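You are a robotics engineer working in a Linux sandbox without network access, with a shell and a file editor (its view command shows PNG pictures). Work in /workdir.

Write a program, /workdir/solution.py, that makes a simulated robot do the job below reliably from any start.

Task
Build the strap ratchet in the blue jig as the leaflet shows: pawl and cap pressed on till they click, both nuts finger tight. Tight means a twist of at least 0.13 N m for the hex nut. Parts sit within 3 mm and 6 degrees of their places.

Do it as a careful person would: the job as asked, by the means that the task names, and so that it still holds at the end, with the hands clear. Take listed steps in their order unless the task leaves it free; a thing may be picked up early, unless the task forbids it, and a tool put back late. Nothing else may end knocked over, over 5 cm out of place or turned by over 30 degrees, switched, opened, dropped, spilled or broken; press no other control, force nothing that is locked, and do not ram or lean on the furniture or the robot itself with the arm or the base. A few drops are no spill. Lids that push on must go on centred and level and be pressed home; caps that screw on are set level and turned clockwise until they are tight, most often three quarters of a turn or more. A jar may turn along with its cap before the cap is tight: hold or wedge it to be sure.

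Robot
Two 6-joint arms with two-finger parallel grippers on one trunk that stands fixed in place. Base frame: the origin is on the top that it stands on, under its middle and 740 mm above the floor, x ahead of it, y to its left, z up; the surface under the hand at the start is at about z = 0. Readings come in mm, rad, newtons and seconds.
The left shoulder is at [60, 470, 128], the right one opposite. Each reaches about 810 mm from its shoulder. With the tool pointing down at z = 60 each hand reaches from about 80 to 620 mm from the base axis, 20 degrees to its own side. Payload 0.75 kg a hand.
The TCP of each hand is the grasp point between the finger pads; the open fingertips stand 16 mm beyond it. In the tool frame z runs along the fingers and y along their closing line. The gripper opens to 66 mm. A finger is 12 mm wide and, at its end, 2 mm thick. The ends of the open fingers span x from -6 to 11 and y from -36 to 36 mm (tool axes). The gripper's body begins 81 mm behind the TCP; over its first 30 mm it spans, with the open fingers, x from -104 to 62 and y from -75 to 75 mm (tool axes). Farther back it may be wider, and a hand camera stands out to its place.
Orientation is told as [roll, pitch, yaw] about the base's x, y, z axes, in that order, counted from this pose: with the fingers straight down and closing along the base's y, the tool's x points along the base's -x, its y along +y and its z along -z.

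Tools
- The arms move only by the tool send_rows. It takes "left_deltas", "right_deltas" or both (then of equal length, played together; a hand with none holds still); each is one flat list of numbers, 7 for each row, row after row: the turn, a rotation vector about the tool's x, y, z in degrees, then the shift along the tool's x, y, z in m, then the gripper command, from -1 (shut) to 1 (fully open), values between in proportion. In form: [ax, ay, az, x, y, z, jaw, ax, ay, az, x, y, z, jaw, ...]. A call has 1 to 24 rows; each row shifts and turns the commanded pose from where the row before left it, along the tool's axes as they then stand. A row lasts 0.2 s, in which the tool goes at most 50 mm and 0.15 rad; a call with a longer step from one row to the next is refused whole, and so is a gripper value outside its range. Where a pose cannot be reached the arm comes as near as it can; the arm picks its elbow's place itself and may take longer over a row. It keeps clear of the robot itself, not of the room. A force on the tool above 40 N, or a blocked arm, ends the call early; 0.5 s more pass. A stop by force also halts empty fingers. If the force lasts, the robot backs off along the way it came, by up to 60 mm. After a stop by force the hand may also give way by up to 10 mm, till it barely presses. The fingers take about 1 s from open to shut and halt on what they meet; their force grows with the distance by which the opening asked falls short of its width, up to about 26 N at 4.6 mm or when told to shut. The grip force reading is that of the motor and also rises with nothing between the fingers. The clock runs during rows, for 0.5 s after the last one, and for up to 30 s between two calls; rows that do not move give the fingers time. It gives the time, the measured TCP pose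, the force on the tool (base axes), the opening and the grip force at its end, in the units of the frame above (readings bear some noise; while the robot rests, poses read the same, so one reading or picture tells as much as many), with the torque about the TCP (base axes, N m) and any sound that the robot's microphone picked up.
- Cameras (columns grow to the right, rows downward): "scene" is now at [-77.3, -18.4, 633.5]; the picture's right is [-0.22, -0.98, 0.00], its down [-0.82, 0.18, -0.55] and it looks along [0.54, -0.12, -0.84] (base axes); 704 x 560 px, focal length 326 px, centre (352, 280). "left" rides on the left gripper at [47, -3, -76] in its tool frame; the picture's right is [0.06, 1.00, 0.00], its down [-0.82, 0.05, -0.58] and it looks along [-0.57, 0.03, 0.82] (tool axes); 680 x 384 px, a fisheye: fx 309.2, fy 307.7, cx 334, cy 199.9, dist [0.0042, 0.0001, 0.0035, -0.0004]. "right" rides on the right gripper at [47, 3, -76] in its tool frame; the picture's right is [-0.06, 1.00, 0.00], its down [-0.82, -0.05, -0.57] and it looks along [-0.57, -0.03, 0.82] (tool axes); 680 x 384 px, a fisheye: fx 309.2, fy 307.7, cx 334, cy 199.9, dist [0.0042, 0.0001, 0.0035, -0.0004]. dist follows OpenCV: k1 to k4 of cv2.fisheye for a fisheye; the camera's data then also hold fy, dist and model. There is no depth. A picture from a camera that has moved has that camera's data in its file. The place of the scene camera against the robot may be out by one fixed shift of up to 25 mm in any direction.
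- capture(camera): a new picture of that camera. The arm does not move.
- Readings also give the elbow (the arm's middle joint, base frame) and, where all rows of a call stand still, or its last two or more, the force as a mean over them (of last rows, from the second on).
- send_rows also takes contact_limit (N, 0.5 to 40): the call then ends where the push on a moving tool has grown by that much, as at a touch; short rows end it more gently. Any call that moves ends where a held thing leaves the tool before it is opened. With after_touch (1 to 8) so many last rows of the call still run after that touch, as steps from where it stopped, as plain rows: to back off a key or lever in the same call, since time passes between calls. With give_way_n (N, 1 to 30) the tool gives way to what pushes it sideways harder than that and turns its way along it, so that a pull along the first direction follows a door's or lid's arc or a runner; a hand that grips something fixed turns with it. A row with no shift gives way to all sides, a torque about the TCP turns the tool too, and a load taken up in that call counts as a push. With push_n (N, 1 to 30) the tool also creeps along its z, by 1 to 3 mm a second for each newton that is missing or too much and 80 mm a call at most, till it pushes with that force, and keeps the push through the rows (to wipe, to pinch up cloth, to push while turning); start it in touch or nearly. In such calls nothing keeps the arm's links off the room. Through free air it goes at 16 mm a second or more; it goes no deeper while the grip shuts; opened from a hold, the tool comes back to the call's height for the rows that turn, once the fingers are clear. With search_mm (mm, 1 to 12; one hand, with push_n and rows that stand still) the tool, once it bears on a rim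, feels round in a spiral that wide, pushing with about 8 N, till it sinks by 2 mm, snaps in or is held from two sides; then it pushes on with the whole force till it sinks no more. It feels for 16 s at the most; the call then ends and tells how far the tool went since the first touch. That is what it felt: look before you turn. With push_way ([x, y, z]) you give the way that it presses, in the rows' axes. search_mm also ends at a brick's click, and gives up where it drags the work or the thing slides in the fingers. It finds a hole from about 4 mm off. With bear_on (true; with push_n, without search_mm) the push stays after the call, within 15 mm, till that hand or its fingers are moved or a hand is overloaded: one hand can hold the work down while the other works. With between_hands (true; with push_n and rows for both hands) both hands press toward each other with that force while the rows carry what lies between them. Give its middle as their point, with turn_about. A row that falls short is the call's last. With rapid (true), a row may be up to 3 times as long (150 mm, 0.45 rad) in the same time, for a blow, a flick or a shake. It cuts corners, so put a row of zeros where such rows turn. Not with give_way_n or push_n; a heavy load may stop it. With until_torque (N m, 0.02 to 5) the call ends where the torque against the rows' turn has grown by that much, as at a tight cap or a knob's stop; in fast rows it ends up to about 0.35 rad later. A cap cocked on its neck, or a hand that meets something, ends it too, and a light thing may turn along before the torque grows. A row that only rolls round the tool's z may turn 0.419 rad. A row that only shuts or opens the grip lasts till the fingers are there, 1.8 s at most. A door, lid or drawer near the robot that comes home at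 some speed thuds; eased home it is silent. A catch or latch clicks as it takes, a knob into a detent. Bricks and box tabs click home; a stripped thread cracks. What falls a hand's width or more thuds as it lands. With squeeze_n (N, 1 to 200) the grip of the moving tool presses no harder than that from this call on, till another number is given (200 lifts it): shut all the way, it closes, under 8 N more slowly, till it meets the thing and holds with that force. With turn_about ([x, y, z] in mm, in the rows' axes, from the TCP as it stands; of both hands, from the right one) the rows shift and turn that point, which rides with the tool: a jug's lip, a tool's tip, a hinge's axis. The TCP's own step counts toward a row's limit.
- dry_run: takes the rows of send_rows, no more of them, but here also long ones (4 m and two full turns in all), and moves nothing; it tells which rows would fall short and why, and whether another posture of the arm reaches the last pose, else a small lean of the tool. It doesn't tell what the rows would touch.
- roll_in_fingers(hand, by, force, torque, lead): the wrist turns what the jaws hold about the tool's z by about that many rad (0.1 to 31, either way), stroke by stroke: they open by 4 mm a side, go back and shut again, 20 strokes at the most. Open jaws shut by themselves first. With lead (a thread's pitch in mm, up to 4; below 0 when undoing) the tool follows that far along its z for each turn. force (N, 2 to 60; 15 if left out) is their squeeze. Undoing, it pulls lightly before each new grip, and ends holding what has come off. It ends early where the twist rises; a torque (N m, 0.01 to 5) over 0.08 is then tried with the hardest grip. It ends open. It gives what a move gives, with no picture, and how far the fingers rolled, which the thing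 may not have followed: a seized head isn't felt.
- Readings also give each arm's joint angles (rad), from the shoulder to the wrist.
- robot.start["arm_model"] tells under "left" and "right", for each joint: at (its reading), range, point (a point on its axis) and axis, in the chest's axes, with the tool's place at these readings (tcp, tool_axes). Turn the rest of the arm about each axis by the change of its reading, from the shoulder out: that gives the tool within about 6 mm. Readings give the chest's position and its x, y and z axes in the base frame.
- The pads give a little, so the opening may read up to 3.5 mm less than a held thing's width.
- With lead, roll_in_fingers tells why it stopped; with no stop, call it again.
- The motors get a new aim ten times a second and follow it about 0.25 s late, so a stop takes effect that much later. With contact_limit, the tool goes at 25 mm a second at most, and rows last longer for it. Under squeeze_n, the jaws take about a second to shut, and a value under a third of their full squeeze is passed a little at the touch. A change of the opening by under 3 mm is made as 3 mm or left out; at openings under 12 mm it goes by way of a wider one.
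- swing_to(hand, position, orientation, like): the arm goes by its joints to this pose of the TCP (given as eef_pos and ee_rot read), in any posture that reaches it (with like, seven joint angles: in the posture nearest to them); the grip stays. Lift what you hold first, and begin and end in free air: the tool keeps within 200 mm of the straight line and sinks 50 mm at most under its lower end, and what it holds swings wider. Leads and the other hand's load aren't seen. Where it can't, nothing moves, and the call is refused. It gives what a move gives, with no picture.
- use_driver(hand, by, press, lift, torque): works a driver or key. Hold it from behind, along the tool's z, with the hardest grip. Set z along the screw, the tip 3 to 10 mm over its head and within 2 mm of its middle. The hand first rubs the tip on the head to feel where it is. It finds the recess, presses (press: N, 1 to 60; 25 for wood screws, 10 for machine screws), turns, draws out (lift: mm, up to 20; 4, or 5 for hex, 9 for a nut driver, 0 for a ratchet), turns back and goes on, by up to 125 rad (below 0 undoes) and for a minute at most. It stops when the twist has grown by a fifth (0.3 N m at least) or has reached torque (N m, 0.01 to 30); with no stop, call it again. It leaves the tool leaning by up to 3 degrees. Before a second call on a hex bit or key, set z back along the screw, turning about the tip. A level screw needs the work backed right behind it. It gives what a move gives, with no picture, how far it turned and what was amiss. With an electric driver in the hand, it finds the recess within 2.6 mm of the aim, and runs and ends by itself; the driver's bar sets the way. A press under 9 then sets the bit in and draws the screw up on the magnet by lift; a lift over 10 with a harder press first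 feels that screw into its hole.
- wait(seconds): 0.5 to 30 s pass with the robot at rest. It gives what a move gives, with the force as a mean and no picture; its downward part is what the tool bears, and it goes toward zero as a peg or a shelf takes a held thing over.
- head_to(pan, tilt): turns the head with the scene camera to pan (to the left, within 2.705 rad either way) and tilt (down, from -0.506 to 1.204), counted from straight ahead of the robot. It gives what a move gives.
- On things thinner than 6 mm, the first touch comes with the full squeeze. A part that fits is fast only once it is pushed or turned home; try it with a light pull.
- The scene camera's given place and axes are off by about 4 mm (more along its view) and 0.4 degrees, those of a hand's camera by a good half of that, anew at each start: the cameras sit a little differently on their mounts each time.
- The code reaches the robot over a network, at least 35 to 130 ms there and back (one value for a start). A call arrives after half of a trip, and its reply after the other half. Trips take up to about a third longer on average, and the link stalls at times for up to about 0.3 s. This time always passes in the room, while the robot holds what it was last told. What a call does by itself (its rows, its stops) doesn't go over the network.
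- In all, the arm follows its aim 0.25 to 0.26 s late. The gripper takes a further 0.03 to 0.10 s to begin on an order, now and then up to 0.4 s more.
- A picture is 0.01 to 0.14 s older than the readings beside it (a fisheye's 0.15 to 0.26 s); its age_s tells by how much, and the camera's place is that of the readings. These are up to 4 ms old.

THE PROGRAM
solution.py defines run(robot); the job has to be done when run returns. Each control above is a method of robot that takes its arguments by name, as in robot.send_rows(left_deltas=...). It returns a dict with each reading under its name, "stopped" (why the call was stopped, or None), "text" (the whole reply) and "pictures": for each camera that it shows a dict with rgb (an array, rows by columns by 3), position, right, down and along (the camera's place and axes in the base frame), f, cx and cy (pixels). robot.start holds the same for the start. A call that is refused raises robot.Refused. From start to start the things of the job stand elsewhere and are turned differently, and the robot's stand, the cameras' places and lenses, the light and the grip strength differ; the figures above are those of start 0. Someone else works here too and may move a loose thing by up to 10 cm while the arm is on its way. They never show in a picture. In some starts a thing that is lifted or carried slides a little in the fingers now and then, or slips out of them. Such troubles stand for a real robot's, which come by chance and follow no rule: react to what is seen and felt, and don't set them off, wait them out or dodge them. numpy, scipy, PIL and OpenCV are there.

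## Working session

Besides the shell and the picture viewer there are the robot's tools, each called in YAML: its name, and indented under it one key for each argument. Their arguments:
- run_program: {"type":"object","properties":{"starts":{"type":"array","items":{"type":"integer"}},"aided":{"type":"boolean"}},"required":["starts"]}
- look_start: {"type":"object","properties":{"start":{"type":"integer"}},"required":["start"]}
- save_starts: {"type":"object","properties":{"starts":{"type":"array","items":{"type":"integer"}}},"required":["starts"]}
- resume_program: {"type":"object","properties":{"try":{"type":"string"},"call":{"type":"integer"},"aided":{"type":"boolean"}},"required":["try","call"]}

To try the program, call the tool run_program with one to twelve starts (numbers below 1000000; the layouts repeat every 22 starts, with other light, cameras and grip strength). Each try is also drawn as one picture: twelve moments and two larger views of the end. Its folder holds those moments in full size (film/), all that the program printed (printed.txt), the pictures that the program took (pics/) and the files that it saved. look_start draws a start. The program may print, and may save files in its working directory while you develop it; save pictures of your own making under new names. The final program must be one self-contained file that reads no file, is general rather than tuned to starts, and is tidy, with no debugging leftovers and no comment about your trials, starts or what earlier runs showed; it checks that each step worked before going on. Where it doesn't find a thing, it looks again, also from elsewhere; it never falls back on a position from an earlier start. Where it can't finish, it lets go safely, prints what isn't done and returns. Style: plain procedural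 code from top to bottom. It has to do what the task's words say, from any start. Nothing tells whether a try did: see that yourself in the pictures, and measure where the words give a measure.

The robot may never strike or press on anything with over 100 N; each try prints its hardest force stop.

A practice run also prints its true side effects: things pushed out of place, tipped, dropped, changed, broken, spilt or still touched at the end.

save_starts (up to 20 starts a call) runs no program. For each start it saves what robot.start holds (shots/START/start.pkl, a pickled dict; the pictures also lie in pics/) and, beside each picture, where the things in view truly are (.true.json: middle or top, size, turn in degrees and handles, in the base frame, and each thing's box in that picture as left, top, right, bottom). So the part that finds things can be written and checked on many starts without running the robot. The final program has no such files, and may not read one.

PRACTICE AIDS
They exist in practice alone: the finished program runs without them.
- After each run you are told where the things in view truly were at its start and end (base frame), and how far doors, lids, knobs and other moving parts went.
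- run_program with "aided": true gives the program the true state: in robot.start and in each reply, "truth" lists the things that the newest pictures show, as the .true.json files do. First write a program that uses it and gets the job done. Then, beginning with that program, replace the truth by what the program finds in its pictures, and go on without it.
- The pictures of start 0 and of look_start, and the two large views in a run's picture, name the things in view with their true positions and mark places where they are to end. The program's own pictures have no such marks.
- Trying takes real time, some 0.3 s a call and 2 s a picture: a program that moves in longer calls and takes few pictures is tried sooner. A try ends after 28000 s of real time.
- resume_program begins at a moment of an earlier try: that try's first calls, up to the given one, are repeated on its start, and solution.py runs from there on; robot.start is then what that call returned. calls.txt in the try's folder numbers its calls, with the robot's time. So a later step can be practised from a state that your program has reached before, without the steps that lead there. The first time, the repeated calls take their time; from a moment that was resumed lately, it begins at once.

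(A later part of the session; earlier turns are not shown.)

```bash
cd /workdir && cat src/e_find.py src/f_plan.py
```

```text
# ---------------------------------------------------------------- finding the parts

# The least and the most brightness, red over green and green over blue of a paint.
STEEL, BLACK = ((0.6, -0.2, -0.08), (9, 0.3, 0.3)), ((0, -0.2, -0.15), (1.05, 0.3, 0.3))
BRASS, ORANGE, RED = ((0.4, -0.1, 0.45), (9, 0.65, 2)), ((0.3, 0.7, 0.33), (9, 2, 2)), ((0.3, 0.55, -0.3), (9, 2, 0.33))
LYING = np.pi / 2

# Per part: its paint, the height and radii of its rings, the turns in which it looks different, and the tilts and
# spins with which it may rest when it does not stand. A part that could pass for a piece of another comes after it.
LOOKS = {
    "lower handle arm": (STEEL, 4, (11.45, 20), np.arange(36) * np.pi / 18, []),
    "lower frame plate": (BRASS, 4, (11.45, 21), np.arange(36) * np.pi / 18, []),
    "upper frame plate": (BRASS, 4, (11.45, 21), np.arange(36) * np.pi / 18, []),
    "upper handle arm": (STEEL, 4, (11.45, 20), np.arange(36) * np.pi / 18, []),
    "wheel": (STEEL, 4, (11.4, 23), np.arange(36) * np.pi / 36, []),
    "spool": (STEEL, 9.8, (15,), np.arange(8) * np.pi / 8, [(1.62, a) for a in np.arange(4) * np.pi / 4]),
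    "grip": (ORANGE, 70, (6.2, 13.9), [0], [(LYING, 0), (1.4, 0)]),
    "sleeve": (BRASS, 54, (6.3, 9.45), [0], [(LYING, 0), (1.35, 0)]),
    "pawl": (RED, 12.9, (3.1, 8.9), ANY_TURN, [(LYING, 1.72), (LYING, -0.95)]),
    "cap": (BLACK, 11, (15.35,), [0], [(0.45, 0), (LYING, 0)]),
    "nut": (STEEL, 12, (6, 10.2), ANY_TURN[:4], list(product((0.4, 0.75), (0, np.pi / 6))) + [(LYING, np.pi / 6)]),
}
TABLE = np.array([(x, y, 0) for x in range(0, 650, 30) for y in range(-630, 631, 30)
                  if np.hypot(x - 60, abs(y) - 470) < 680], float)
SKINS = {name: skin(part, 3) for name, part in SHAPES.items()}

# Where the parts lie on their stands.
STANDS = ((BOARD, [("wheel", flat(x, 0, 21, a)) for x in (-60, 40) for a in HALF_TURNS]),
          (REST, [("lower handle arm", flat(-57.5, 110, 21, 0)), ("lower frame plate", flat(50, 35, 21, np.pi)),
                  ("upper frame plate", flat(50, -40, 21, np.pi)), ("upper handle arm", flat(-57.5, -115, 21, 0))]))


def standing(without=None):
    """All that stands on the table, as pairs of shape and pose."""
    return (cell.furniture + [(cell.assembly, cell.jig)]
            + [(part.shape, part.pose) for part in cell.loose if part is not without])


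def forget(part):
    cell.loose = [other for other in cell.loose if other is not part]


def painted(tones, paint):
    colours = np.concatenate([tones[..., :1], tones[..., 1:] / (tones[..., :1] + 0.1)], -1)
    return ((colours > paint[0]) & (colours < paint[1])).all(-1)


def from_above(picture):
    """The picture as a camera in its place would take it looking straight down: the rays, the tones and the edges,
    as vectors that turn twice as fast as the edges do."""
    if "above" not in picture:
        steps = np.arange(-340, 340) / 300
        rays = np.stack(np.meshgrid(steps, steps, -1.0), -1)[:, :, 0]
        uv = pixels(picture, rays @ picture["eye"][:3, :3])
        inside = in_picture(picture, uv) & (size(rays) < 1.55)
        crop = np.ix_(inside.any(1), inside.any(0))
        tones = sample(picture["tones"], uv[crop])
        gx, gy = (cv2.Sobel(tones, cv2.CV_32F, *order) / 8 for order in ((1, 0), (0, 1)))
        edges = np.array([(gx * gx - gy * gy).sum(2), 2 * (gx * gy).sum(2)])
        edges *= inside[crop] / (np.hypot(*edges) + (0.03 * (tones[..., 0] + 0.3)) ** 2)
        picture["above"] = rays[crop], tones, edges
    return picture["above"]


def best_spots(picture, scores, least, z):
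    """The points at the height z where the scores, seen from above, have their peaks and nothing known stands."""
    eye, peaks = picture["eye"][:3, 3], (scores == cv2.dilate(scores, np.ones((21, 21)))) & (scores > least)
    points = eye + from_above(picture)[0][peaks][np.argsort(-scores[peaks])] * (eye[2] - z)
    return points[~hidden(apply(inv(picture["eye"]), points), np.zeros(3), before_camera(picture, standing()))][:4]


def ring_spots(picture, radii, z):
    radii = np.array(radii) * 300 / (picture["eye"][2, 3] - z)
    x, y = np.meshgrid(*[np.arange(-int(radii.max()) - 3, int(radii.max()) + 4)] * 2)
    band = sum(np.exp(-((np.hypot(x, y) - r) / 1.2) ** 2) / r for r in radii)
    kernels = np.array([x * x - y * y, 2 * x * y]) * band / band.sum() / (x * x + y * y + 1e-6)
    scores = sum(cv2.filter2D(edges, -1, kernel) for edges, kernel in zip(from_above(picture)[2], kernels))
    return best_spots(picture, scores, 0.42, z)


def paint_spots(picture, paint):
    _, tones, edges = from_above(picture)
    share, detail, *common = (cv2.GaussianBlur(image.astype(np.float32), (0, 0), 2000 / picture["eye"][2, 3])
                              for image in (painted(tones, paint), np.hypot(*edges), *edges))
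    return best_spots(picture, share * (detail - np.hypot(*common)), 0.03, 10)


def middle_of(part):
    return apply(part.pose, part.shape["middle"])


def lowest(name, T):
    return apply(T, SHAPES[name]["corners"])[:, 2].min()


def fit_part(picture, name, T, things, tilt=0.005):
    """Fits a loose part from a rough pose, trying its turns. Returns the pose and the share of its edges found."""
    part, doubt = SHAPES[name], restate(spread(8, [tilt, tilt, 0.25]), pose(turn=T[:3, :3].T))
    best = measure(picture, part, T, doubt, things, (6, 4, 2))
    if name in ("spool", "wheel") and best[2] > 0.4:
        turned = search(picture, part, [best[0] @ pose(turn=k * np.pi / 14 * Z) for k in range(14)], 0, things)
        best = max([best] + [measure(picture, part, U, doubt, things, (4, 2)) for _, U in turned[:2]],
                   key=lambda fit: fit[2])
    return best[0], best[2]


def paint_shows(picture, name, T, others=()):
    """The share of the part at T that is in view, if the picture has the part's paint there; else 0."""
    points = apply(inv(picture["eye"]) @ T, SKINS[name])
    uv = pixels(picture, points)
    shown = in_picture(picture, uv) & ~hidden(points, np.zeros(3), before_camera(picture, others))
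    return shown.any() and shown.mean() * painted(np.median(sample(picture["tones"], uv[shown]), 0), LOOKS[name][0])


def likeness(picture, name, T, found):
    """How well the picture shows the part at T, of whose edges that share was found."""
    part, shown = SHAPES[name], paint_shows(picture, name, T)
    if shown < 0.6:
        return 0.0
    upper = dict(part, edges=part["edges"][part["edges"][:, 2] > 4.5])
    if len(upper["edges"]) and found > 0.6 and measure(picture, upper, T, spread(0.3, 0.003), reaches=(2,))[2] < 0.55:
        return 0.0
    return found + 0.08 * ("lower" in name) - 0.2 * (1 - shown)


def upright_finds(picture, name):
    """The score, name, pose and camera's place for each place where the picture may show the part standing."""
    (_, height, radii, turns, _), finds = LOOKS[name], []
    floor = 14 if height == 4 else 4
    for spot in ring_spots(picture, radii, floor + height):
        for _, T in search(picture, SHAPES[name], [flat(*spot[:2], floor, a) for a in turns], 0)[:1]:
            T, found = fit_part(picture, name, T, standing())
            finds.append((likeness(picture, name, T, found), name, levelled(T), picture["eye"][:3, 3]))
    return finds


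def fallen_finds(picture, name, spots):
    """The same for the part lying or leaning at these spots."""
    part, eye, finds = SHAPES[name], picture["eye"][:3, 3], []
    turns = [pose(turn=Rotation.from_euler("ZYZ", (a, *stance)).as_matrix()) for a in ANY_TURN
             for stance in LOOKS[name][4]]
    for spot in spots:
        guesses = [pose((*spot[:2], -lowest(name, T @ pose(-part["middle"])))) @ T @ pose(-part["middle"]) for T in turns]
        for _, T in search(picture, part, guesses, int(150 * (part["middle"][2] + 12) / size(spot - eye)))[:4]:
            T, found = fit_part(picture, name, T, standing(), 0.15)
            finds.append((likeness(picture, name, T, found) * (-12 < lowest(name, T) < 16), name, T, eye))
    return finds


def sort_out(finds, names, least):
    """The parts of these names that the finds show, each in a place of its own, and the names that are left."""
    parts, names = [], list(names)
    for score, name, T, eye in sorted(finds, key=lambda find: (list(LOOKS).index(find[1]), -find[0])):
        middle, others = apply(T, [SHAPES[name]["middle"]]), [(part.shape, part.pose) for part in cell.loose + parts]
        if name in names and score > least and clearance(middle, others) > 8 and not hidden(middle, eye, others)[0]:
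            parts.append(SimpleNamespace(name=name, shape=SHAPES[name], pose=T))
            parts[-1].score = score  #D
            names.remove(name)
    return parts, names


def in_view(picture, points):
    """Which points of the table the picture shows from near and from steeply above."""
    local, cover = apply(inv(picture["eye"]), points), before_camera(picture, cell.furniture)
    seen = in_picture(picture, pixels(picture, local), 28) & (size(local) < min(1.3 * picture["eye"][2, 3], 450))
    for aside in (-22 * X, 22 * X, 22 * Y):
        seen[seen] = ~hidden(local[seen] + aside, np.zeros(3), cover)
    return seen


def find_stands(pictures):
    """Finds the board and the rest from the parts that lie on them."""
    for stand, slots in STANDS:
        guesses = [levelled(part.pose @ inv(slot)) for part in cell.loose for name, slot in slots if name == part.name]
        if guesses:
            points = apply(guesses[0], skin(stand, 40))
            views = sorted(pictures, key=lambda picture: -in_view(picture, points).sum())[:3]
            fits = [[measure(picture, stand, T, spread([3, 3, 1], [0.002, 0.002, 0.02]), standing(), (6, 3))
                     for picture in views] for T in guesses]
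            say("stand", np.array([sum(fit[2] for fit in some) for some in fits]))  #D
            T = max(max(fits, key=lambda some: sum(fit[2] for fit in some)), key=lambda fit: fit[2])[0]
            cell.stands.append((stand, flat(*T[:2, 3], 0, yaw_of(T))))


def list_views(lens):
    """The poses from which the hands can look down on the table, each with the points of it that it shows."""
    cell.views = []
    for arm, far, angle, turn in product(arms.values(), range(170, 600, 100), np.arange(-0.7, 1.8, 0.35), (0, 1.3, -1.3)):
        heading = -arm.side * angle
        T = viewpoint(arm, apply(flat(*arm.shoulder[:2], 0, heading), far * X), heading + turn, 330, slant=0.2)
        if T is not None and passable(arm, T):
            seen = in_view(dict(lens, eye=T @ arm.mount, cover=fingers(inv(arm.mount), OPEN)), TABLE)
            cell.views.append(SimpleNamespace(hand=arm.hand, pose=T, seen=seen, worth=1.0))


def look_from(arm, T):
    use(arm)
    arm.jaw = OPEN
    travel(arm, T)
    return look(arm)


def look_at(point, distance, arm=None):
    """A picture of the point from near, taken with this arm if it can, else with the nearer one."""
    for arm in sorted(arms.values(), key=lambda each: (each is not arm, size(point - each.shoulder))):
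        for turn in (0, 0.8, -0.8, 1.6, -1.6):
            T = viewpoint(arm, point, bearing(arm, point) + turn, distance, slant=0.25)
            if T is not None and passable(arm, T):
                return look_from(arm, T)
    return None


def sweep(names, unseen, pictures):
    """Adds to the pictures till the parts are found standing or the unseen points of the table have been seen.
    Returns the names of those not found."""
    finds, parts, missing, hand = [], [], names, None
    for count in range(len(pictures) + 25):
        if count == len(pictures):
            view = max(cell.views, key=lambda view: (view.seen & unseen).sum() * view.worth * (1 + (view.hand == hand)))
            if (view.seen & unseen).sum() < 3:
                break
            hand, view.worth, unseen = view.hand, view.worth / 3, unseen & ~view.seen
            pictures.append(look_from(arms[hand], view.pose))
            keep("scan", pictures[-1])  #D
        unseen = unseen & ~in_view(pictures[count], TABLE)
        finds += [find for name in set(missing) for find in upright_finds(pictures[count], name)]
        parts, missing = sort_out(finds, names, 0.77)
        if not missing:
            break
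    cell.loose += parts
    say("sweep", len(pictures), "unseen", unseen.sum(), "missing", missing, [(p.name[:7], round(p.score, 2)) for p in parts])  #D
    return missing


def find_fallen(name, pictures):
    """Takes a near look where the pictures may show the part lying or leaning. Returns whether it is found."""
    hints = [find for picture in pictures for find in fallen_finds(picture, name, paint_spots(picture, LOOKS[name][0]))]
    for hint in sort_out(hints, [name] * 5, 0.6)[0]:
        picture = look_at(middle_of(hint), 190)
        finds = fallen_finds(picture, name, [middle_of(hint)]) + upright_finds(picture, name) if picture else []
        parts = sort_out(finds, [name], 0.66)[0]
        say("hint", name, "%.2f" % hint.score, middle_of(hint), "near", [(round(f[0], 2), round(57.3 * tilt_of(f[2]))) for f in finds]); picture and keep("hint", picture, name=name, T=(parts or [hint])[0].pose)  #D
        if parts:
            cell.loose += parts
            return True
    return False


def seek(names, near=None, pictures=()):
    """Finds the parts of these names: first round the point `near`, then all over the table."""
    pictures = list(pictures)
    for radius in (np.inf, np.inf) if near is None else (150, np.inf):
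        names = sweep(names, size(TABLE - (0 if near is None else near * [1, 1, 0])) < radius, pictures)
        if not cell.stands:
            find_stands(pictures)
        names = [name for name in names if not (LOOKS[name][4] and find_fallen(name, pictures))]
        if not names:
            return
        pictures = []
    raise Trouble("not found: " + ", ".join(names))


# ---------------------------------------------------------------- choosing a grasp

LEANS = (0, 0.17, -0.17, 0.35, -0.35, 0.52, -0.52)
STEEP_LEANS = (0.7, -0.7, 0.85, -0.85, 1.0, -1.0)

# Per part: the point between the pads, the height of the fingertips, the width there and the tool's turns on the part.
GRASPS = {
    "spool": ((0, 0, 36), 24, 22, [a for a in ANY_TURN if abs(np.sin(a)) < 0.8]),
    "lower handle arm": ((115, 0, 28), 16, 12, [a for a in ANY_TURN if abs(np.sin(a)) > 0.9]),
    "wheel": ((0, 0, 2), -3.5, 48, [a + np.pi / 14 for a in np.arange(14) * np.pi / 7]),
    "lower frame plate": ((24, 0, 46), 34, 34, HALF_TURNS),
    "grip": ((0, 0, 30), 18, 28, ANY_TURN),
    "sleeve": ((0, 0, 28), 16, 19, ANY_TURN),
    "upper frame plate": ((46, 0, 2), -4, 37, HALF_TURNS),
    "upper handle arm": ((52, 0, 2), -4, 36, HALF_TURNS),
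    "cap": ((0, 0, 7), 2.5, 31, ANY_TURN),
    "pawl": ((0, 0, 8.5), 4.5, 18, [a for a in ANY_TURN if np.cos(a + 0.35) < -0.8]),
    "nut": ((0, 0, 7), 2.5, 19, np.arange(6) * np.pi / 3),
}
PAD_X, TIP_Z = 3.8, 15.8


def grasp_pose(point, tips, turn, lean, pad=PAD_X):
    """The tool's pose that has the point between the pads and the lowest corner of the fingertips at this height."""
    G = pose(point, turn * Z) @ pose(turn=-lean * Y) @ pose(turn=DOWN)
    beyond = (point[2] - tips - 5.2 * abs(np.sin(lean))) / np.cos(lean)
    return G @ pose((-pad, 0, (np.clip(beyond, 3, 7) if abs(lean) > 0.6 else beyond) - TIP_Z))


def passable(arm, T):
    """Whether the arm keeps clear of its own base and of the camera's pole round this pose."""
    if joints(arm, T)[2] < 2.3 and size(T[:2, 3]) > 200:
        return True
    T = moved(T, 4 * unit((arm.shoulder - T[:3, 3]) * [1, 1, 0]) - 5 * Z)
    over, there = (joints(arm, U) - arm.offsets for U in (raised(arm, T, 200), T))
    aims = [forward(arm, q) for q in [*np.linspace(joints(arm, arm.aim), over, 6)[1:], there]]
    answer = robot.dry_run(**rows_for(arm, arm.aim, aims))["text"]
    return "fall short" not in answer or "other arm" in answer


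def room(T, opening, things, rise=60):
    """How far the gripper stays from the things on its way straight down to T."""
    points = apply(T, gripper_points(opening))
    if points[:, 2].min() < -4 or apply(T, BODY_SKIN)[:, 2].min() < 8:
        return 0
    return clearance(np.vstack([points + z * Z for z in np.linspace(0, rise, 4)]), things, 12)


def grasps(name, leans, height):
    """The tool's poses on a part that is taken or set down at this height."""
    point, tips, _, turns = GRASPS[name]
    if tips < 0 and height < 15:
        tips = -0.5
    pad = 0 if name == "nut" else PAD_X
    return np.array([grasp_pose(point, tips, turn, lean, pad) for turn, lean in product(turns, leans)])


def effort(arm, places, holds, rise):
    """How ill it suits the arm to come down on each of the places (rows) with each of the grasps (columns)."""
    T = np.array(places)[:, None] @ holds
    lean, cant = np.arccos(np.clip(-T[..., 2, 2], -1, 1)), np.abs(T[..., 2, 1])
    return strain(arm, T) + strain(arm, moved(T, rise * Z)) + np.where(lean < 1.1, 1.25 * lean + 3 * cant, np.inf)


def plan(part, places, rise, leans, dues=0.0):
    """The best way to take the part to one of the places, each with its due, from `rise` above: arm, grasp and
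    place, or None."""
    holds = grasps(part.name, leans, min(part.pose[2, 3], places[0][2, 3]))
    hands, width = list(arms.values()), GRASPS[part.name][2]
    costs = np.array([effort(arm, [part.pose], holds, 35) + effort(arm, places, holds, rise)
                      + np.reshape(dues, (-1, 1)) for arm in hands])
    things, best, rooms = standing(part) + cell.stands, (np.inf, None), {}
    for h, p, g in zip(*np.unravel_index(np.argsort(costs, None), costs.shape)):
        arm, P, G = hands[h], places[p], holds[g]
        if costs[h, p, g] >= best[0]:
            break
        if (h, g) not in rooms:
            gap = room(part.pose @ G, min(width + 12, OPEN), things)
            rooms[h, g] = gap if gap > 1 and passable(arm, part.pose @ G) else 0
        if rooms[h, g] and costs[h, p, g] + 6 / rooms[h, g] - 0.5 < best[0]:
            gap = min(rooms[h, g], 3 + room(P @ G, min(width + 8, OPEN), things, rise))
            if gap > 3 or gap == rooms[h, g]:
                if costs[h, p, g] + 6 / gap - 0.5 < best[0] and passable(arm, P @ G):
                    best = (costs[h, p, g] + 6 / gap - 0.5, (arm, G, P))
    return best[1]


def free_spots(part):
    """The poses in which the part can stand clear of everything on the table, each with a due for being near
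    something or far away."""
    things, outline, spots, dues = standing(part) + cell.stands, skin(part.shape, 12), [], []
    for x, y in product(range(125, 520, 35), range(-420, 421, 35)):
        for yaw in ANY_TURN[::2] if clearance(np.array([(x, y, 5)]), things) > 20 else ():
            gap = clearance(apply(flat(x, y, 0, yaw), outline), things, 60)
            if gap > 18:
                spots.append(flat(x, y, 0, yaw))
                far = size((x, y, 0) - part.pose[:3, 3])
                dues.append(40 / gap + far / 500 + 2 * (far < 25))
    return np.array(spots), np.array(dues)


def plan_relay(part, places, rise, leans):
    """The best way to stand the part on a free spot of the table, from where it can go on to one of the places."""
    (spots, dues), holds = free_spots(part), grasps(part.name, leans, 0)
    dues += np.min([(effort(arm, places, holds, rise).min(0) + effort(arm, spots, holds, 35)).min(1)
                    for arm in arms.values()], 0)
    some = np.argsort(dues)[:600]
    return plan(part, spots[some], 25, LEANS + STEEP_LEANS * int(tilt_of(part.pose) > 0.3), dues[some])
```

```bash
cd /workdir && cat src/g_hand.py src/i_run.py src/z_dev.py
```

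```text
# ---------------------------------------------------------------- taking and setting down

def held_pose(arm):
    return tool(arm) @ arm.grasp


def see_part(picture, part):
    """Measures a loose part anew, from near. Returns whether it is there."""
    things, eye, middle, T = standing(part), picture["eye"][:3, 3], part.shape["middle"], part.pose
    for reach in (40, 10):
        for _, U in search(picture, part.shape, [T @ pose(turn=a * Z) for a in (0, -0.07, 0.07)], reach, things)[:1]:
            ray = apply(U, middle) - eye
            turned = pose(turn=T[:3, :3]) @ pose(turn=yaw_of(inv(T) @ U) * Z)
            T = moved(turned, eye + ray * (middle_of(part) - eye)[2] / ray[2] - apply(turned, middle))
    (held, sure), (free, found) = (fit_part(picture, part.name, T, things, tilt) for tilt in (0.005, 0.15))
    say("seen", part.name, "found %.2f free %.2f tilt %.0f" % (sure, found, 57.3 * tilt_of(free)), six(inv(part.pose) @ held) * DEG); keep("seen " + part.name, picture, T=held, name=part.name)  #D
    if tilt_of(part.pose) < 0.01 and (found < sure + 0.1 or tilt_of(free) < 0.1):
        free, found = levelled(held), sure
    if found > 0.5:
        part.pose = free
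    return found > 0.5


def see_around(picture, part):
    """Measures anew what stands next to the part."""
    for other in cell.loose:
        if other is not part and clearance(apply(part.pose, [GRASPS[part.name][0]]), [(other.shape, other.pose)], 60) < 60:
            T, found = fit_part(picture, other.name, other.pose, standing(other))
            if found > 0.7 and tilt_of(other.pose) < 0.01:
                other.pose = levelled(T)
    for k, (stand, T) in enumerate(cell.stands):
        T, _, found = measure(picture, stand, T, spread([3, 3, 2], [0.002, 0.002, 0.01]), standing(), (8, 5, 2))
        if found > 0.6:
            cell.stands[k] = stand, levelled(T)


def see_held(arm, picture, afresh=False):
    """Measures how the part sits in the fingers."""
    T, pads, others = held_pose(arm), inv(arm.grasp) @ pose((PAD_X, 0, 10)), [(cell.assembly, cell.jig)]
    part, doubt = arm.held.shape, restate(spread([1.5, 0.7, 1.5], [0.02, 0.05, 0.04]), pads)
    best = measure(picture, part, T, doubt, others, (8, 5, 3, 2))
    if best[2] < 0.75 or afresh:
        wide = restate(spread([3, 1, 3], [0.08, 0.15, 0.15]), pads)
        guesses = [T @ pads @ pose((x, 0, z), b * Y) @ inv(pads)
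                   for x, z in ((0, 0), (0, -4), (0, 4), (-3, 0), (3, 0)) for b in np.arange(-3, 4) * 0.1]
        guesses += [best[0] @ about(np.array(GRASPS[arm.held.name][0]), a * Z) for a in np.arange(-9, 10) * 0.1]
        fits = [measure(picture, part, guess, wide, others, (8, 5, 3, 2))
                for _, guess in search(picture, part, guesses, 0, others)[:8]]
        best = max(fits + [best], key=lambda fit: fit[2] + 0.06 * (fit is best))
    say("  held found %.2f" % best[2], six(inv(T @ pads) @ best[0] @ pads) * DEG, "w", arm.opening); keep("hand " + arm.held.name, picture, T=best[0], name=arm.held.name)  #D
    arm.grasp = inv(tool(arm)) @ best[0]
    if best[2] < 0.4:
        raise Trouble(f"the {arm.held.name} does not sit in the fingers as it should")


def home_in(arm, T, point):
    """Steers the tool's `point` down to where it lies at T, or till it bears on something. Returns how far above
    that it stays."""
    for count in range(7):
        off = apply(tool(arm), point) - apply(T, point)
        say("   down", off, "lag %.1f" % lag(arm))  #D
        if off[2] < 1.2 and size(off[:2]) < 0.9 + 0.15 * count or lag(arm) > 7:
            break
        steer(arm, moved(T, max(off[2] - 5, 0) * Z), point)
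    return apply(tool(arm), point)[2] - apply(T, point)[2]


def take(arm, part, G):
    """Picks the part up with the grasp G. Returns False where a near look calls for another plan."""
    (point, _, width, _), before = GRASPS[part.name], part.pose
    top = apply(before, part.shape["corners"])[:, 2].max()
    picture = look_from(arm, raised(arm, before @ G, max((before @ G)[2, 3] + 55, top + 35)))
    cell.spot = middle_of(part)
    if not see_part(picture, part):
        forget(part)
        return False
    see_around(picture, part)
    T, change, arm.jaw = part.pose @ G, six(inv(before @ G) @ part.pose @ G), min(width + 12, OPEN)
    if size(change[:3]) > 15 or size(change[3:]) > 0.15 or room(T, arm.jaw, standing(part) + cell.stands) < 0.5:
        return False
    come_to(arm, moved(T, 4 * Z))
    short, arm.grasp = home_in(arm, T, np.array([PAD_X, 0, 10])), inv(G)
    if short < 4:
        if apply(T, gripper_points(0))[:, 2].min() < 1:
            sink(arm, part.pose, -5, 2.5, 2)
            shift(arm, max(lag(arm) - 1, 0) * Z, rest=0)
        set_jaw(arm, 0)
    say("closed", arm.opening, "short %.1f" % short)  #D
    if not -4.5 < arm.opening - width < 2.5:
        raise Trouble(f"the fingers missed the {part.name}")
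    arm.grasp, arm.held = inv(tool(arm)) @ part.pose, part
    arm.grasp = moved(arm.grasp, -apply(arm.grasp, point)[1] * Y)
    forget(part)
    rise(arm, 35)
    see_held(arm, look(arm), afresh=True)
    return True


def above(arm, target):
    """How far the held part is above its target."""
    return held_pose(arm)[2, 3] - target[2, 3]


def lead(arm, target, up):
    """One small move of the held part toward the place `up` above its target."""
    steer(arm, moved(target, up * Z) @ inv(arm.grasp), arm.grasp[:3, 3])
    status(arm, target, "   lead %.0f" % up)  #D


def sink(arm, target, to, step=3.0, firm=3.5):
    """Lowers the held part till it is `to` above its target, or till it bears on something so that the tool stays
    behind by `firm`. Returns whether it got there."""
    free = max(lag(arm), 0)
    while above(arm, target) > to:
        before = above(arm, target)
        depth = min(step, before - to + 2)
        if not shift(arm, -depth * Z, 8):
            return False
        status(arm, target, "   sink")  #D
        if before - above(arm, target) > max(0.6 * depth, depth - 4):
            free = max(lag(arm), 0)
        elif lag(arm) - free > firm:
            return False
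    return True


def let_go(arm):
    """Opens the fingers and lifts them clear of the part."""
    part, arm.held = arm.held, None
    part.pose = levelled(held_pose(arm))
    cell.spot = middle_of(part)
    shift(arm, max(lag(arm), 0) * Z, rest=0)
    set_jaw(arm, arm.opening + 10)
    rise(arm, max(apply(part.pose, part.shape["corners"])[:, 2].max() + 30 - tool(arm)[2, 3], 45))
    return part


def set_down(arm, spot):
    """Stands the held part on the table."""
    travel(arm, moved(spot, 14 * Z) @ inv(arm.grasp))
    see_held(arm, look(arm))
    if tilt_of(held_pose(arm)) > 0.04:
        come_to(arm, moved(spot, 10 * Z) @ inv(arm.grasp))
    sink(arm, spot, -8, 4, 2.5)
    cell.loose.append(let_go(arm))


def fetch(name, places, rise):
    """Takes a part of this name with a grasp that suits one of the places, if need be by way of the table.
    Returns the arm and the place."""
    leans = (0,) if name == "nut" else LEANS
    for _ in range(8):
        find_missing()
        parts = [part for part in cell.loose if part.name == name]
        parts.sort(key=lambda part: size(middle_of(part) - places[0][:3, 3]))
        ways = ((part, planner, planner(part, places, rise, leans)) for planner in (plan, plan_relay)
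                for turns in range(1 + (name in ("grip", "sleeve", "nut"))) for part in map(upended, parts, [turns] * 2))
        part, planner, way = next((found for found in ways if found[2]), (None, None, None))
        if not way:
            raise Trouble(f"no hand can get at the {name}")
        arm, G, place = way
        say("=====", name, planner.__name__, arm.hand, "from", middle_of(part).round(), "tilt %.0f" % (57.3 * tilt_of(part.pose)), "lean %.0f" % (180 - 57.3 * tilt_of(G)), "turn %.0f" % (57.3 * yaw_of(G @ pose(turn=DOWN))), "to", place[:3, 3].round(), joints(arm, place @ G))  #D
        if take(arm, part, G):
            if planner is plan:
                return arm, place
            set_down(arm, place)
    raise Trouble(f"the {name} cannot be taken")


def upended(part, turn_over):
    """The part; where it lies and both its ends are alike, with the other end counted as its top if that is asked."""
    if turn_over and tilt_of(part.pose) > 1.2:
        part.pose = part.pose @ about(part.shape["middle"], np.pi * X)
    return part


def back_off(arm):
    """Gets the hand up and free. What it holds goes back on the table."""
    if not arm.held:
        set_jaw(arm, max(arm.opening + 10, 30))
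    rise(arm, max(235 - tool(arm)[2, 3], 1))
    if arm.held:
        arm.held.pose, G = held_pose(arm), inv(arm.grasp)
        spots, dues = free_spots(arm.held)
        spots = spots[np.argsort(dues + effort(arm, spots, G[None], 25)[:, 0])[:60]]
        set_down(arm, next((spot for spot in spots if room(moved(spot @ G, 8 * Z), OPEN, standing() + cell.stands) > 3
                            and passable(arm, spot @ G)), spots[0]))


def run(machine):
    global robot
    robot = machine
    set_up(robot.start)
    try:
        survey()
        checkpoint("survey")  #D
        for step in STEPS:
            do_step(*step)
            checkpoint("built%d" % len(cell.built))  #D
        print("The ratchet is built.")
    except Exception as trouble:
        import traceback; print(traceback.format_exc())  #D
        print(f"Stopped: {trouble}. Not done: " + ", ".join(step[0] for step in STEPS[len(cell.built):]) + ".")
    for arm, action in product(arms.values(), (back_off, park)):
        try:
            action(arm)
        except (Trouble, robot.Refused) as trouble:
            print(f"The {arm.hand} hand may not be clear: {trouble}.")


# ================================================================ DEV ONLY
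import pickle as _pk, os as _os, time as _time
np.set_printoptions(precision=2, suppress=True, linewidth=200)
DEG = np.array([1, 1, 1, 57.3, 57.3, 57.3])
LOG = []


class Logged:
    def __init__(s, r):
        s.r = r; s.start = r.start; s.Refused = r.Refused; s.n = 0; s.truth = r.start.get("truth"); s.clock = r.start["clock"]
        LOG.append(("start", {}, r.start))

    def __getattr__(s, name):
        def call(**k):
            reply = getattr(s.r, name)(**k)
            s.n += 1
            LOG.append((name, k, reply))
            if reply.get("truth"): s.truth = reply["truth"]
            s.clock = reply.get("clock", s.clock)
            if name != "dry_run" and (reply.get("stopped") or any("reach" in key for key in reply)):
                print("   !!", s.n, name, reply.get("stopped"), [(key, reply[key]) for key in reply if "reach" in key])
            for key in reply:
                if "sound" in key or "hear" in key: print("   SOUND", s.n, key, reply[key])
            return reply
        return call


def say(*a):
    print("[%d %.0fs]" % (robot.n, robot.clock), *a)


def status(arm, target, tag):
    say(tag, six(inv(target) @ held_pose(arm)) * DEG, "pull", (goal(arm)[:3, 3] - tool(arm)[:3, 3]).round(1))


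def checkpoint(name):
    _pk.dump(dict(arms=arms, cell=cell, n=robot.n), open("ck_%s.pkl" % name, "wb"))
    say("checkpoint", name)


def restore(path):
    d = _pk.load(open(path, "rb")); arms.update(d["arms"]); cell.__dict__.update(d["cell"].__dict__); robot.n = d["n"]


def keep(tag, picture, **k):
    LOG.append(("keep", tag, dict({a: b for a, b in picture.items() if a not in ("tones", "slopes", "cover", "above")}, n=robot.n,
                                  arms=_pk.loads(_pk.dumps(arms)), **k)))


final_run = run


def run(real):
    global robot
    import sys
    robot = Logged(real); out = sys.stdout; sys.stdout = open("log.txt", "w", buffering=1); t0 = _time.time()
    try:
        trial()
    except Exception:
        import traceback; print(traceback.format_exc())
    say("end", "wall %.0f cpu %.0f" % (_time.time() - t0, _time.process_time()))
    sys.stdout = out; print(open("log.txt").read()[-130:])
    _pk.dump(LOG, open("log.pkl", "wb"))
```

```bash
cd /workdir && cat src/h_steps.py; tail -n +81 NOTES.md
```

```text
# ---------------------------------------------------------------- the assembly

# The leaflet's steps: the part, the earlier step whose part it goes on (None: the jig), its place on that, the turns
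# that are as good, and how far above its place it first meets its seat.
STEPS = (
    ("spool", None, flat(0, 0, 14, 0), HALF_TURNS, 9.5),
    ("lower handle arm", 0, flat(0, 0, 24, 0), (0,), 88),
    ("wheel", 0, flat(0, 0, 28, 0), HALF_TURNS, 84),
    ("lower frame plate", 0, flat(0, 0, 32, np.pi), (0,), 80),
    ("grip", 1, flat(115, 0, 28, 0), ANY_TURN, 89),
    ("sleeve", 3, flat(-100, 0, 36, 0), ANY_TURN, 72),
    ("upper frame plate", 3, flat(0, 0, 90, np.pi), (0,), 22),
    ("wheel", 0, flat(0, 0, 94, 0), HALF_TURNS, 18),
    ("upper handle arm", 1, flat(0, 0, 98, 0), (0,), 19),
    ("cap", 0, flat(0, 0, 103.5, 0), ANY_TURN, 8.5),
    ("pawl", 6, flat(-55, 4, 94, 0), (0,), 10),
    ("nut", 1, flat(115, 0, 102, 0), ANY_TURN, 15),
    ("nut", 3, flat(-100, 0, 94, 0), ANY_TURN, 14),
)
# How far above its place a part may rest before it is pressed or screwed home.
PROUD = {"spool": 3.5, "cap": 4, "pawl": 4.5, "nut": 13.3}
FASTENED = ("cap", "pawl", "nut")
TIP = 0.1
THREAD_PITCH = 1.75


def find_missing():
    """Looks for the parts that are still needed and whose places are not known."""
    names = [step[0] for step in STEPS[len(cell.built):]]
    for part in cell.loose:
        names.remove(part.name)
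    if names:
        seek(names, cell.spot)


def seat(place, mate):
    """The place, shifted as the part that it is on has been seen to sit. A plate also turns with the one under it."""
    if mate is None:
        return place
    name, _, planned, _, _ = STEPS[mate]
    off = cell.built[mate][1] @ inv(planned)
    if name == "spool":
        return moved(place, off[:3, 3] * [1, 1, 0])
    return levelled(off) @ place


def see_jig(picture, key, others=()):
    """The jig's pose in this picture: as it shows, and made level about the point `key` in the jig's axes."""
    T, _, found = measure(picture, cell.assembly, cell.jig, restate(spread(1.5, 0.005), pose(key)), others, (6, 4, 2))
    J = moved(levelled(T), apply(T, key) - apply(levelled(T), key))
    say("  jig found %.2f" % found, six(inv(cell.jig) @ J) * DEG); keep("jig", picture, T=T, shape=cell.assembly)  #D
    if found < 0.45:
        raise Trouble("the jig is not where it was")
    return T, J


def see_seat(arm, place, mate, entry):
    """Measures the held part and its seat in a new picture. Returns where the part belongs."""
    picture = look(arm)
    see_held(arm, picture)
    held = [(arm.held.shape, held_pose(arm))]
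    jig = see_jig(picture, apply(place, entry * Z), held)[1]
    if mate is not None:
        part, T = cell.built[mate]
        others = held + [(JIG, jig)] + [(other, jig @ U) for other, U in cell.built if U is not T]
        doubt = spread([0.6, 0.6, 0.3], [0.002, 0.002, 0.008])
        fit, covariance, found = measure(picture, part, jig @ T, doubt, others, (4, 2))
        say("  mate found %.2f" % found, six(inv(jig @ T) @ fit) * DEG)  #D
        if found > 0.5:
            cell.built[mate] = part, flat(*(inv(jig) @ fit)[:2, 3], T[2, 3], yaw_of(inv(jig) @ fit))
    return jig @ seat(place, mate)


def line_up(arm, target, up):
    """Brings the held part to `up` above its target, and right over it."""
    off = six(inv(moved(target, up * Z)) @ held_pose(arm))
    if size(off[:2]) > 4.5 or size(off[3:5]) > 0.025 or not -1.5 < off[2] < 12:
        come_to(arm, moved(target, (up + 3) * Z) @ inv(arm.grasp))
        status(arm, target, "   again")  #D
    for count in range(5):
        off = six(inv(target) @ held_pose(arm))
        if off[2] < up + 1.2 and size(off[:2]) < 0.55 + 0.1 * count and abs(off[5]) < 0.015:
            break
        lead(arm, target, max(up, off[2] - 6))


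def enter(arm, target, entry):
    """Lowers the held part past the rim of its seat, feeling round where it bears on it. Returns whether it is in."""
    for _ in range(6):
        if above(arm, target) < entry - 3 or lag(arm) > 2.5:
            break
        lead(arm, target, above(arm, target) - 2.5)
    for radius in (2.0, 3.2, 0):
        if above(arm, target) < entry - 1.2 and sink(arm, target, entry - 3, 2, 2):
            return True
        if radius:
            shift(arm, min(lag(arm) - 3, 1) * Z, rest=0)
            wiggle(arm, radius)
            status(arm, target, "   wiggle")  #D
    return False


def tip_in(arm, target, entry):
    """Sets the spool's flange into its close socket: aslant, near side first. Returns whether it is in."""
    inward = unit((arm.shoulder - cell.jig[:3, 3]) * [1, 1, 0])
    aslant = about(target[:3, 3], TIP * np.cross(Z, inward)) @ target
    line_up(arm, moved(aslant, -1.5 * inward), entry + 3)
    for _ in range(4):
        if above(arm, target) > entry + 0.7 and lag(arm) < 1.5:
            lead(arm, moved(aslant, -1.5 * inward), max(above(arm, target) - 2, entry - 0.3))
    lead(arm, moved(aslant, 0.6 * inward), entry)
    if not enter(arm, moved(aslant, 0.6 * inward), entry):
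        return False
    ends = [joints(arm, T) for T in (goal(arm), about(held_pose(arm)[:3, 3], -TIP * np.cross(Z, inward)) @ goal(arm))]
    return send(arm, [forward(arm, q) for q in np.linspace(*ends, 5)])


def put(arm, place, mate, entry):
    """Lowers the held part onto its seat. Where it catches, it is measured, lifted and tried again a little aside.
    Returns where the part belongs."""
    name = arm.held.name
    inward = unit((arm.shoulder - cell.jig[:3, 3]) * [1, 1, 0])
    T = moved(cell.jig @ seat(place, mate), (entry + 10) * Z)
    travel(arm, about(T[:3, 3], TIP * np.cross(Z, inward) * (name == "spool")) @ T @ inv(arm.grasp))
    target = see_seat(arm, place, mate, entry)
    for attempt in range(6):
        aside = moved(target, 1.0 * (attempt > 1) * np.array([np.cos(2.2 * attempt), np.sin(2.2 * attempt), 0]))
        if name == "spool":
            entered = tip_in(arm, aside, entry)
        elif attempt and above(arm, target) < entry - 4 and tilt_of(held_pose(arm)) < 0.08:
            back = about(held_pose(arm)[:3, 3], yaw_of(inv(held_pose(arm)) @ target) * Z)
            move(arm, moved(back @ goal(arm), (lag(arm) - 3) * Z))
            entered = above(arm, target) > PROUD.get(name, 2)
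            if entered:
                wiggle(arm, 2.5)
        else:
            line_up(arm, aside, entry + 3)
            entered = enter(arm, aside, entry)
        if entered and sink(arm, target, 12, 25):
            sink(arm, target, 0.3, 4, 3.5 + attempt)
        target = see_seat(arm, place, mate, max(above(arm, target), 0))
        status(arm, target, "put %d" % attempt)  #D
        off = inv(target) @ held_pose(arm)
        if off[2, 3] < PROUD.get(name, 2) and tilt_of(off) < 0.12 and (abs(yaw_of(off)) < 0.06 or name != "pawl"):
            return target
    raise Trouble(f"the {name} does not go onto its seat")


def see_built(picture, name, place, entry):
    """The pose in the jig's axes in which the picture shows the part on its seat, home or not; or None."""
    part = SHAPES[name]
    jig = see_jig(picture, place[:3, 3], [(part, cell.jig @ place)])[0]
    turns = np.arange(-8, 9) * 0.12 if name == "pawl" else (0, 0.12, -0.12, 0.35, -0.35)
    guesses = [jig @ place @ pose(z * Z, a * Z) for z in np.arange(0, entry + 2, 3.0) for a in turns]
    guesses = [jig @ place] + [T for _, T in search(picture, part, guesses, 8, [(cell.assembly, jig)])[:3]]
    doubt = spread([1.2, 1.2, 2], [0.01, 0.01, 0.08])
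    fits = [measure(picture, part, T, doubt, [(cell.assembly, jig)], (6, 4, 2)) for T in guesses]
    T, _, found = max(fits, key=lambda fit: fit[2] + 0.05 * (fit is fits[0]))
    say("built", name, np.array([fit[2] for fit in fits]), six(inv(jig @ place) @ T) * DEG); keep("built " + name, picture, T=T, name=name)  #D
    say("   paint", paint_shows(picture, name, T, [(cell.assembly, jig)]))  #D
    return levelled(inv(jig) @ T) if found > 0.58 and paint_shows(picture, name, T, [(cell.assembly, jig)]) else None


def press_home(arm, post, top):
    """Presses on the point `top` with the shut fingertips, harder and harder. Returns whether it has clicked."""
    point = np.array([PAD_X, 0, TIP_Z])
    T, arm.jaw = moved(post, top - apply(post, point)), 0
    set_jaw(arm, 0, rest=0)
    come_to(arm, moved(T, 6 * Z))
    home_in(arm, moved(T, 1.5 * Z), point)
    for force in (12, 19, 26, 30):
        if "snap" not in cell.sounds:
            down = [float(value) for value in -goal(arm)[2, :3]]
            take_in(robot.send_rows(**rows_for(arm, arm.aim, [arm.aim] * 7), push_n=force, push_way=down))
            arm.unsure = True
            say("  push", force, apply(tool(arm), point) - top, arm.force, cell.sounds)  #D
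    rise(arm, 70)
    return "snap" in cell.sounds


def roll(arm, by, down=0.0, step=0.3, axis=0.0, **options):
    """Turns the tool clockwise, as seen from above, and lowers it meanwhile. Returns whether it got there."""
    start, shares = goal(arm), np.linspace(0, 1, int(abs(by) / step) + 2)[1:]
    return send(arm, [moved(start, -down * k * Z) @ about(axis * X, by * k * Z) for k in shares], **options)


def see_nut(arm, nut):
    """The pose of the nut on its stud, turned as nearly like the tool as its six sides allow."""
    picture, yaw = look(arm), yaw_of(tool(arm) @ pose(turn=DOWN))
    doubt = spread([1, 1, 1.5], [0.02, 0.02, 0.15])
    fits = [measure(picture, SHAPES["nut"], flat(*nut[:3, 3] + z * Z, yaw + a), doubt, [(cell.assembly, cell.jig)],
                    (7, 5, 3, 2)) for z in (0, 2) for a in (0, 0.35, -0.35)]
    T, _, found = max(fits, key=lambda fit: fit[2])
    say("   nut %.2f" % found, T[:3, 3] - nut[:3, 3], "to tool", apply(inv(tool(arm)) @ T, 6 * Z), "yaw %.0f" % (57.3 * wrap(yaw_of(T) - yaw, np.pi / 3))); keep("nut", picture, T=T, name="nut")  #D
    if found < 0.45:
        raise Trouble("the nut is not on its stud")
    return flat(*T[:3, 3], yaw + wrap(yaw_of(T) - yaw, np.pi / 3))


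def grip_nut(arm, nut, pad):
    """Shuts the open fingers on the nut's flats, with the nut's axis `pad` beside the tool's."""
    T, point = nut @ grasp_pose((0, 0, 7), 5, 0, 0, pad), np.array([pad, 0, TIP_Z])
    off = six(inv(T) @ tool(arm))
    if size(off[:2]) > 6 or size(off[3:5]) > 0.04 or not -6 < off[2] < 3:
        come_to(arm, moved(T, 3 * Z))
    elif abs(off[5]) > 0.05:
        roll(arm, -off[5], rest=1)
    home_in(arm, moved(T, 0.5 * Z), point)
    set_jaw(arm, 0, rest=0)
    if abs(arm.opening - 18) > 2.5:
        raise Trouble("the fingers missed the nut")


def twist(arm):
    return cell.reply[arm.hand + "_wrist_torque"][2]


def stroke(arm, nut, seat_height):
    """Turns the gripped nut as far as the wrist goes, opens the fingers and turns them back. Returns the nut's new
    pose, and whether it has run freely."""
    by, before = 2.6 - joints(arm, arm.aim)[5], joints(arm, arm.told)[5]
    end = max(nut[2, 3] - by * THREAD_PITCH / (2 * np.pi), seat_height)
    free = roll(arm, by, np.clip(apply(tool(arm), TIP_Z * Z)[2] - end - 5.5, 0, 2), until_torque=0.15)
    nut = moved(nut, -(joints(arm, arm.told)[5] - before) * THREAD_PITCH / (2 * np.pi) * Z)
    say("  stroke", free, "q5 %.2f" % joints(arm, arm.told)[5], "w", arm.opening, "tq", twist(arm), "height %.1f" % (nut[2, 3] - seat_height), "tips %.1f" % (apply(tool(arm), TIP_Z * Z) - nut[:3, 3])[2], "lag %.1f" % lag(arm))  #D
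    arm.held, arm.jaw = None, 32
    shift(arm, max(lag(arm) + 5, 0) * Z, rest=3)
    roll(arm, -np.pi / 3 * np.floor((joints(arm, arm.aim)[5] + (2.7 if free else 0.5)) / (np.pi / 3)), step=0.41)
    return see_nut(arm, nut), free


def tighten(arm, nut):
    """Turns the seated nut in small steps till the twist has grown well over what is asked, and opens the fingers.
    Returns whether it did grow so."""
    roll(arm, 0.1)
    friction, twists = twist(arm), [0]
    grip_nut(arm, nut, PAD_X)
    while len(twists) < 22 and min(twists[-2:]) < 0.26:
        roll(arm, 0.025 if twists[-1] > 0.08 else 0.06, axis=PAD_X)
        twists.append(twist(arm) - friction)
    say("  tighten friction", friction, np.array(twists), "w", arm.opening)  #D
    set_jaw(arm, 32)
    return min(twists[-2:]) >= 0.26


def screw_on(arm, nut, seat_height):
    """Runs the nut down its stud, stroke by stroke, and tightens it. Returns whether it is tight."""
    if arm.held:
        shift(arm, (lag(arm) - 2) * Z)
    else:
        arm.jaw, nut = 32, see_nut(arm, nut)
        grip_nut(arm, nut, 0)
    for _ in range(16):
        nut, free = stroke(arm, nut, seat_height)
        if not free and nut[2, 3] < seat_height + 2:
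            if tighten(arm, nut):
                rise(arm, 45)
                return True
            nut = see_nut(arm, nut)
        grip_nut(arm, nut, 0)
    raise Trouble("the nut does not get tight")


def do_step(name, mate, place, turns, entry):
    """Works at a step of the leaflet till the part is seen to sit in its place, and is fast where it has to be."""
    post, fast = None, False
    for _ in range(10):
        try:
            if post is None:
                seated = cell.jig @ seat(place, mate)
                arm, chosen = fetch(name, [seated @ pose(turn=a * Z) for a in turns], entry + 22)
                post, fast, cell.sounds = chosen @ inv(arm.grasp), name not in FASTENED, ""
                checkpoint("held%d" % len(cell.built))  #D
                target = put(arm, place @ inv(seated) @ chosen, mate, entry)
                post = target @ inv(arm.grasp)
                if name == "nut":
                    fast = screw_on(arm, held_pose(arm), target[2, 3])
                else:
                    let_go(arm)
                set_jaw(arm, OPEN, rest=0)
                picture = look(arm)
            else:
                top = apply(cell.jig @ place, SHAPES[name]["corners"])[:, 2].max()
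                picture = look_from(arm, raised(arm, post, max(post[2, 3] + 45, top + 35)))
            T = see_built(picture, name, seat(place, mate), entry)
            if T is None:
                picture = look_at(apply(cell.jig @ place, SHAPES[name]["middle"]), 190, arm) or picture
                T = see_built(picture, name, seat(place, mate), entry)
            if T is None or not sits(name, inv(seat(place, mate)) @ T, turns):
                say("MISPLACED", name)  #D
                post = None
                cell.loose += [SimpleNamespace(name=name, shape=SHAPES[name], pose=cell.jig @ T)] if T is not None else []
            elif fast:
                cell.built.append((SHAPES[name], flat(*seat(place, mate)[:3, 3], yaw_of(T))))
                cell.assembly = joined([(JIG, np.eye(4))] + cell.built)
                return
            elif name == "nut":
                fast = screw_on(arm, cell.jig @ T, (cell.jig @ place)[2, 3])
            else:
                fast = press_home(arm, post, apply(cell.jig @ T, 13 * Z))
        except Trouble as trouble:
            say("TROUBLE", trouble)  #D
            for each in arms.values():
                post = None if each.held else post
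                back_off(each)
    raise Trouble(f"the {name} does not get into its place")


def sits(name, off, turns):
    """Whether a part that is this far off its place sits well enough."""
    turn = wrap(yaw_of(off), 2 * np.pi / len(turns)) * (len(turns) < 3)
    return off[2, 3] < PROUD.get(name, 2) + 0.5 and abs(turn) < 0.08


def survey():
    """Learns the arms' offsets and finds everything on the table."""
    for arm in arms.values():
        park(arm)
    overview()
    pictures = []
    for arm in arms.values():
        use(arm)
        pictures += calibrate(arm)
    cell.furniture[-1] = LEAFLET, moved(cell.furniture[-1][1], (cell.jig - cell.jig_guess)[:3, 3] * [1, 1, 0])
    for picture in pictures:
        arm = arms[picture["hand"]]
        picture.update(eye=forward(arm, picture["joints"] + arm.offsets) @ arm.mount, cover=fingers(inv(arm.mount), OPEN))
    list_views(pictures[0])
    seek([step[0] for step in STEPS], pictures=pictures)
```

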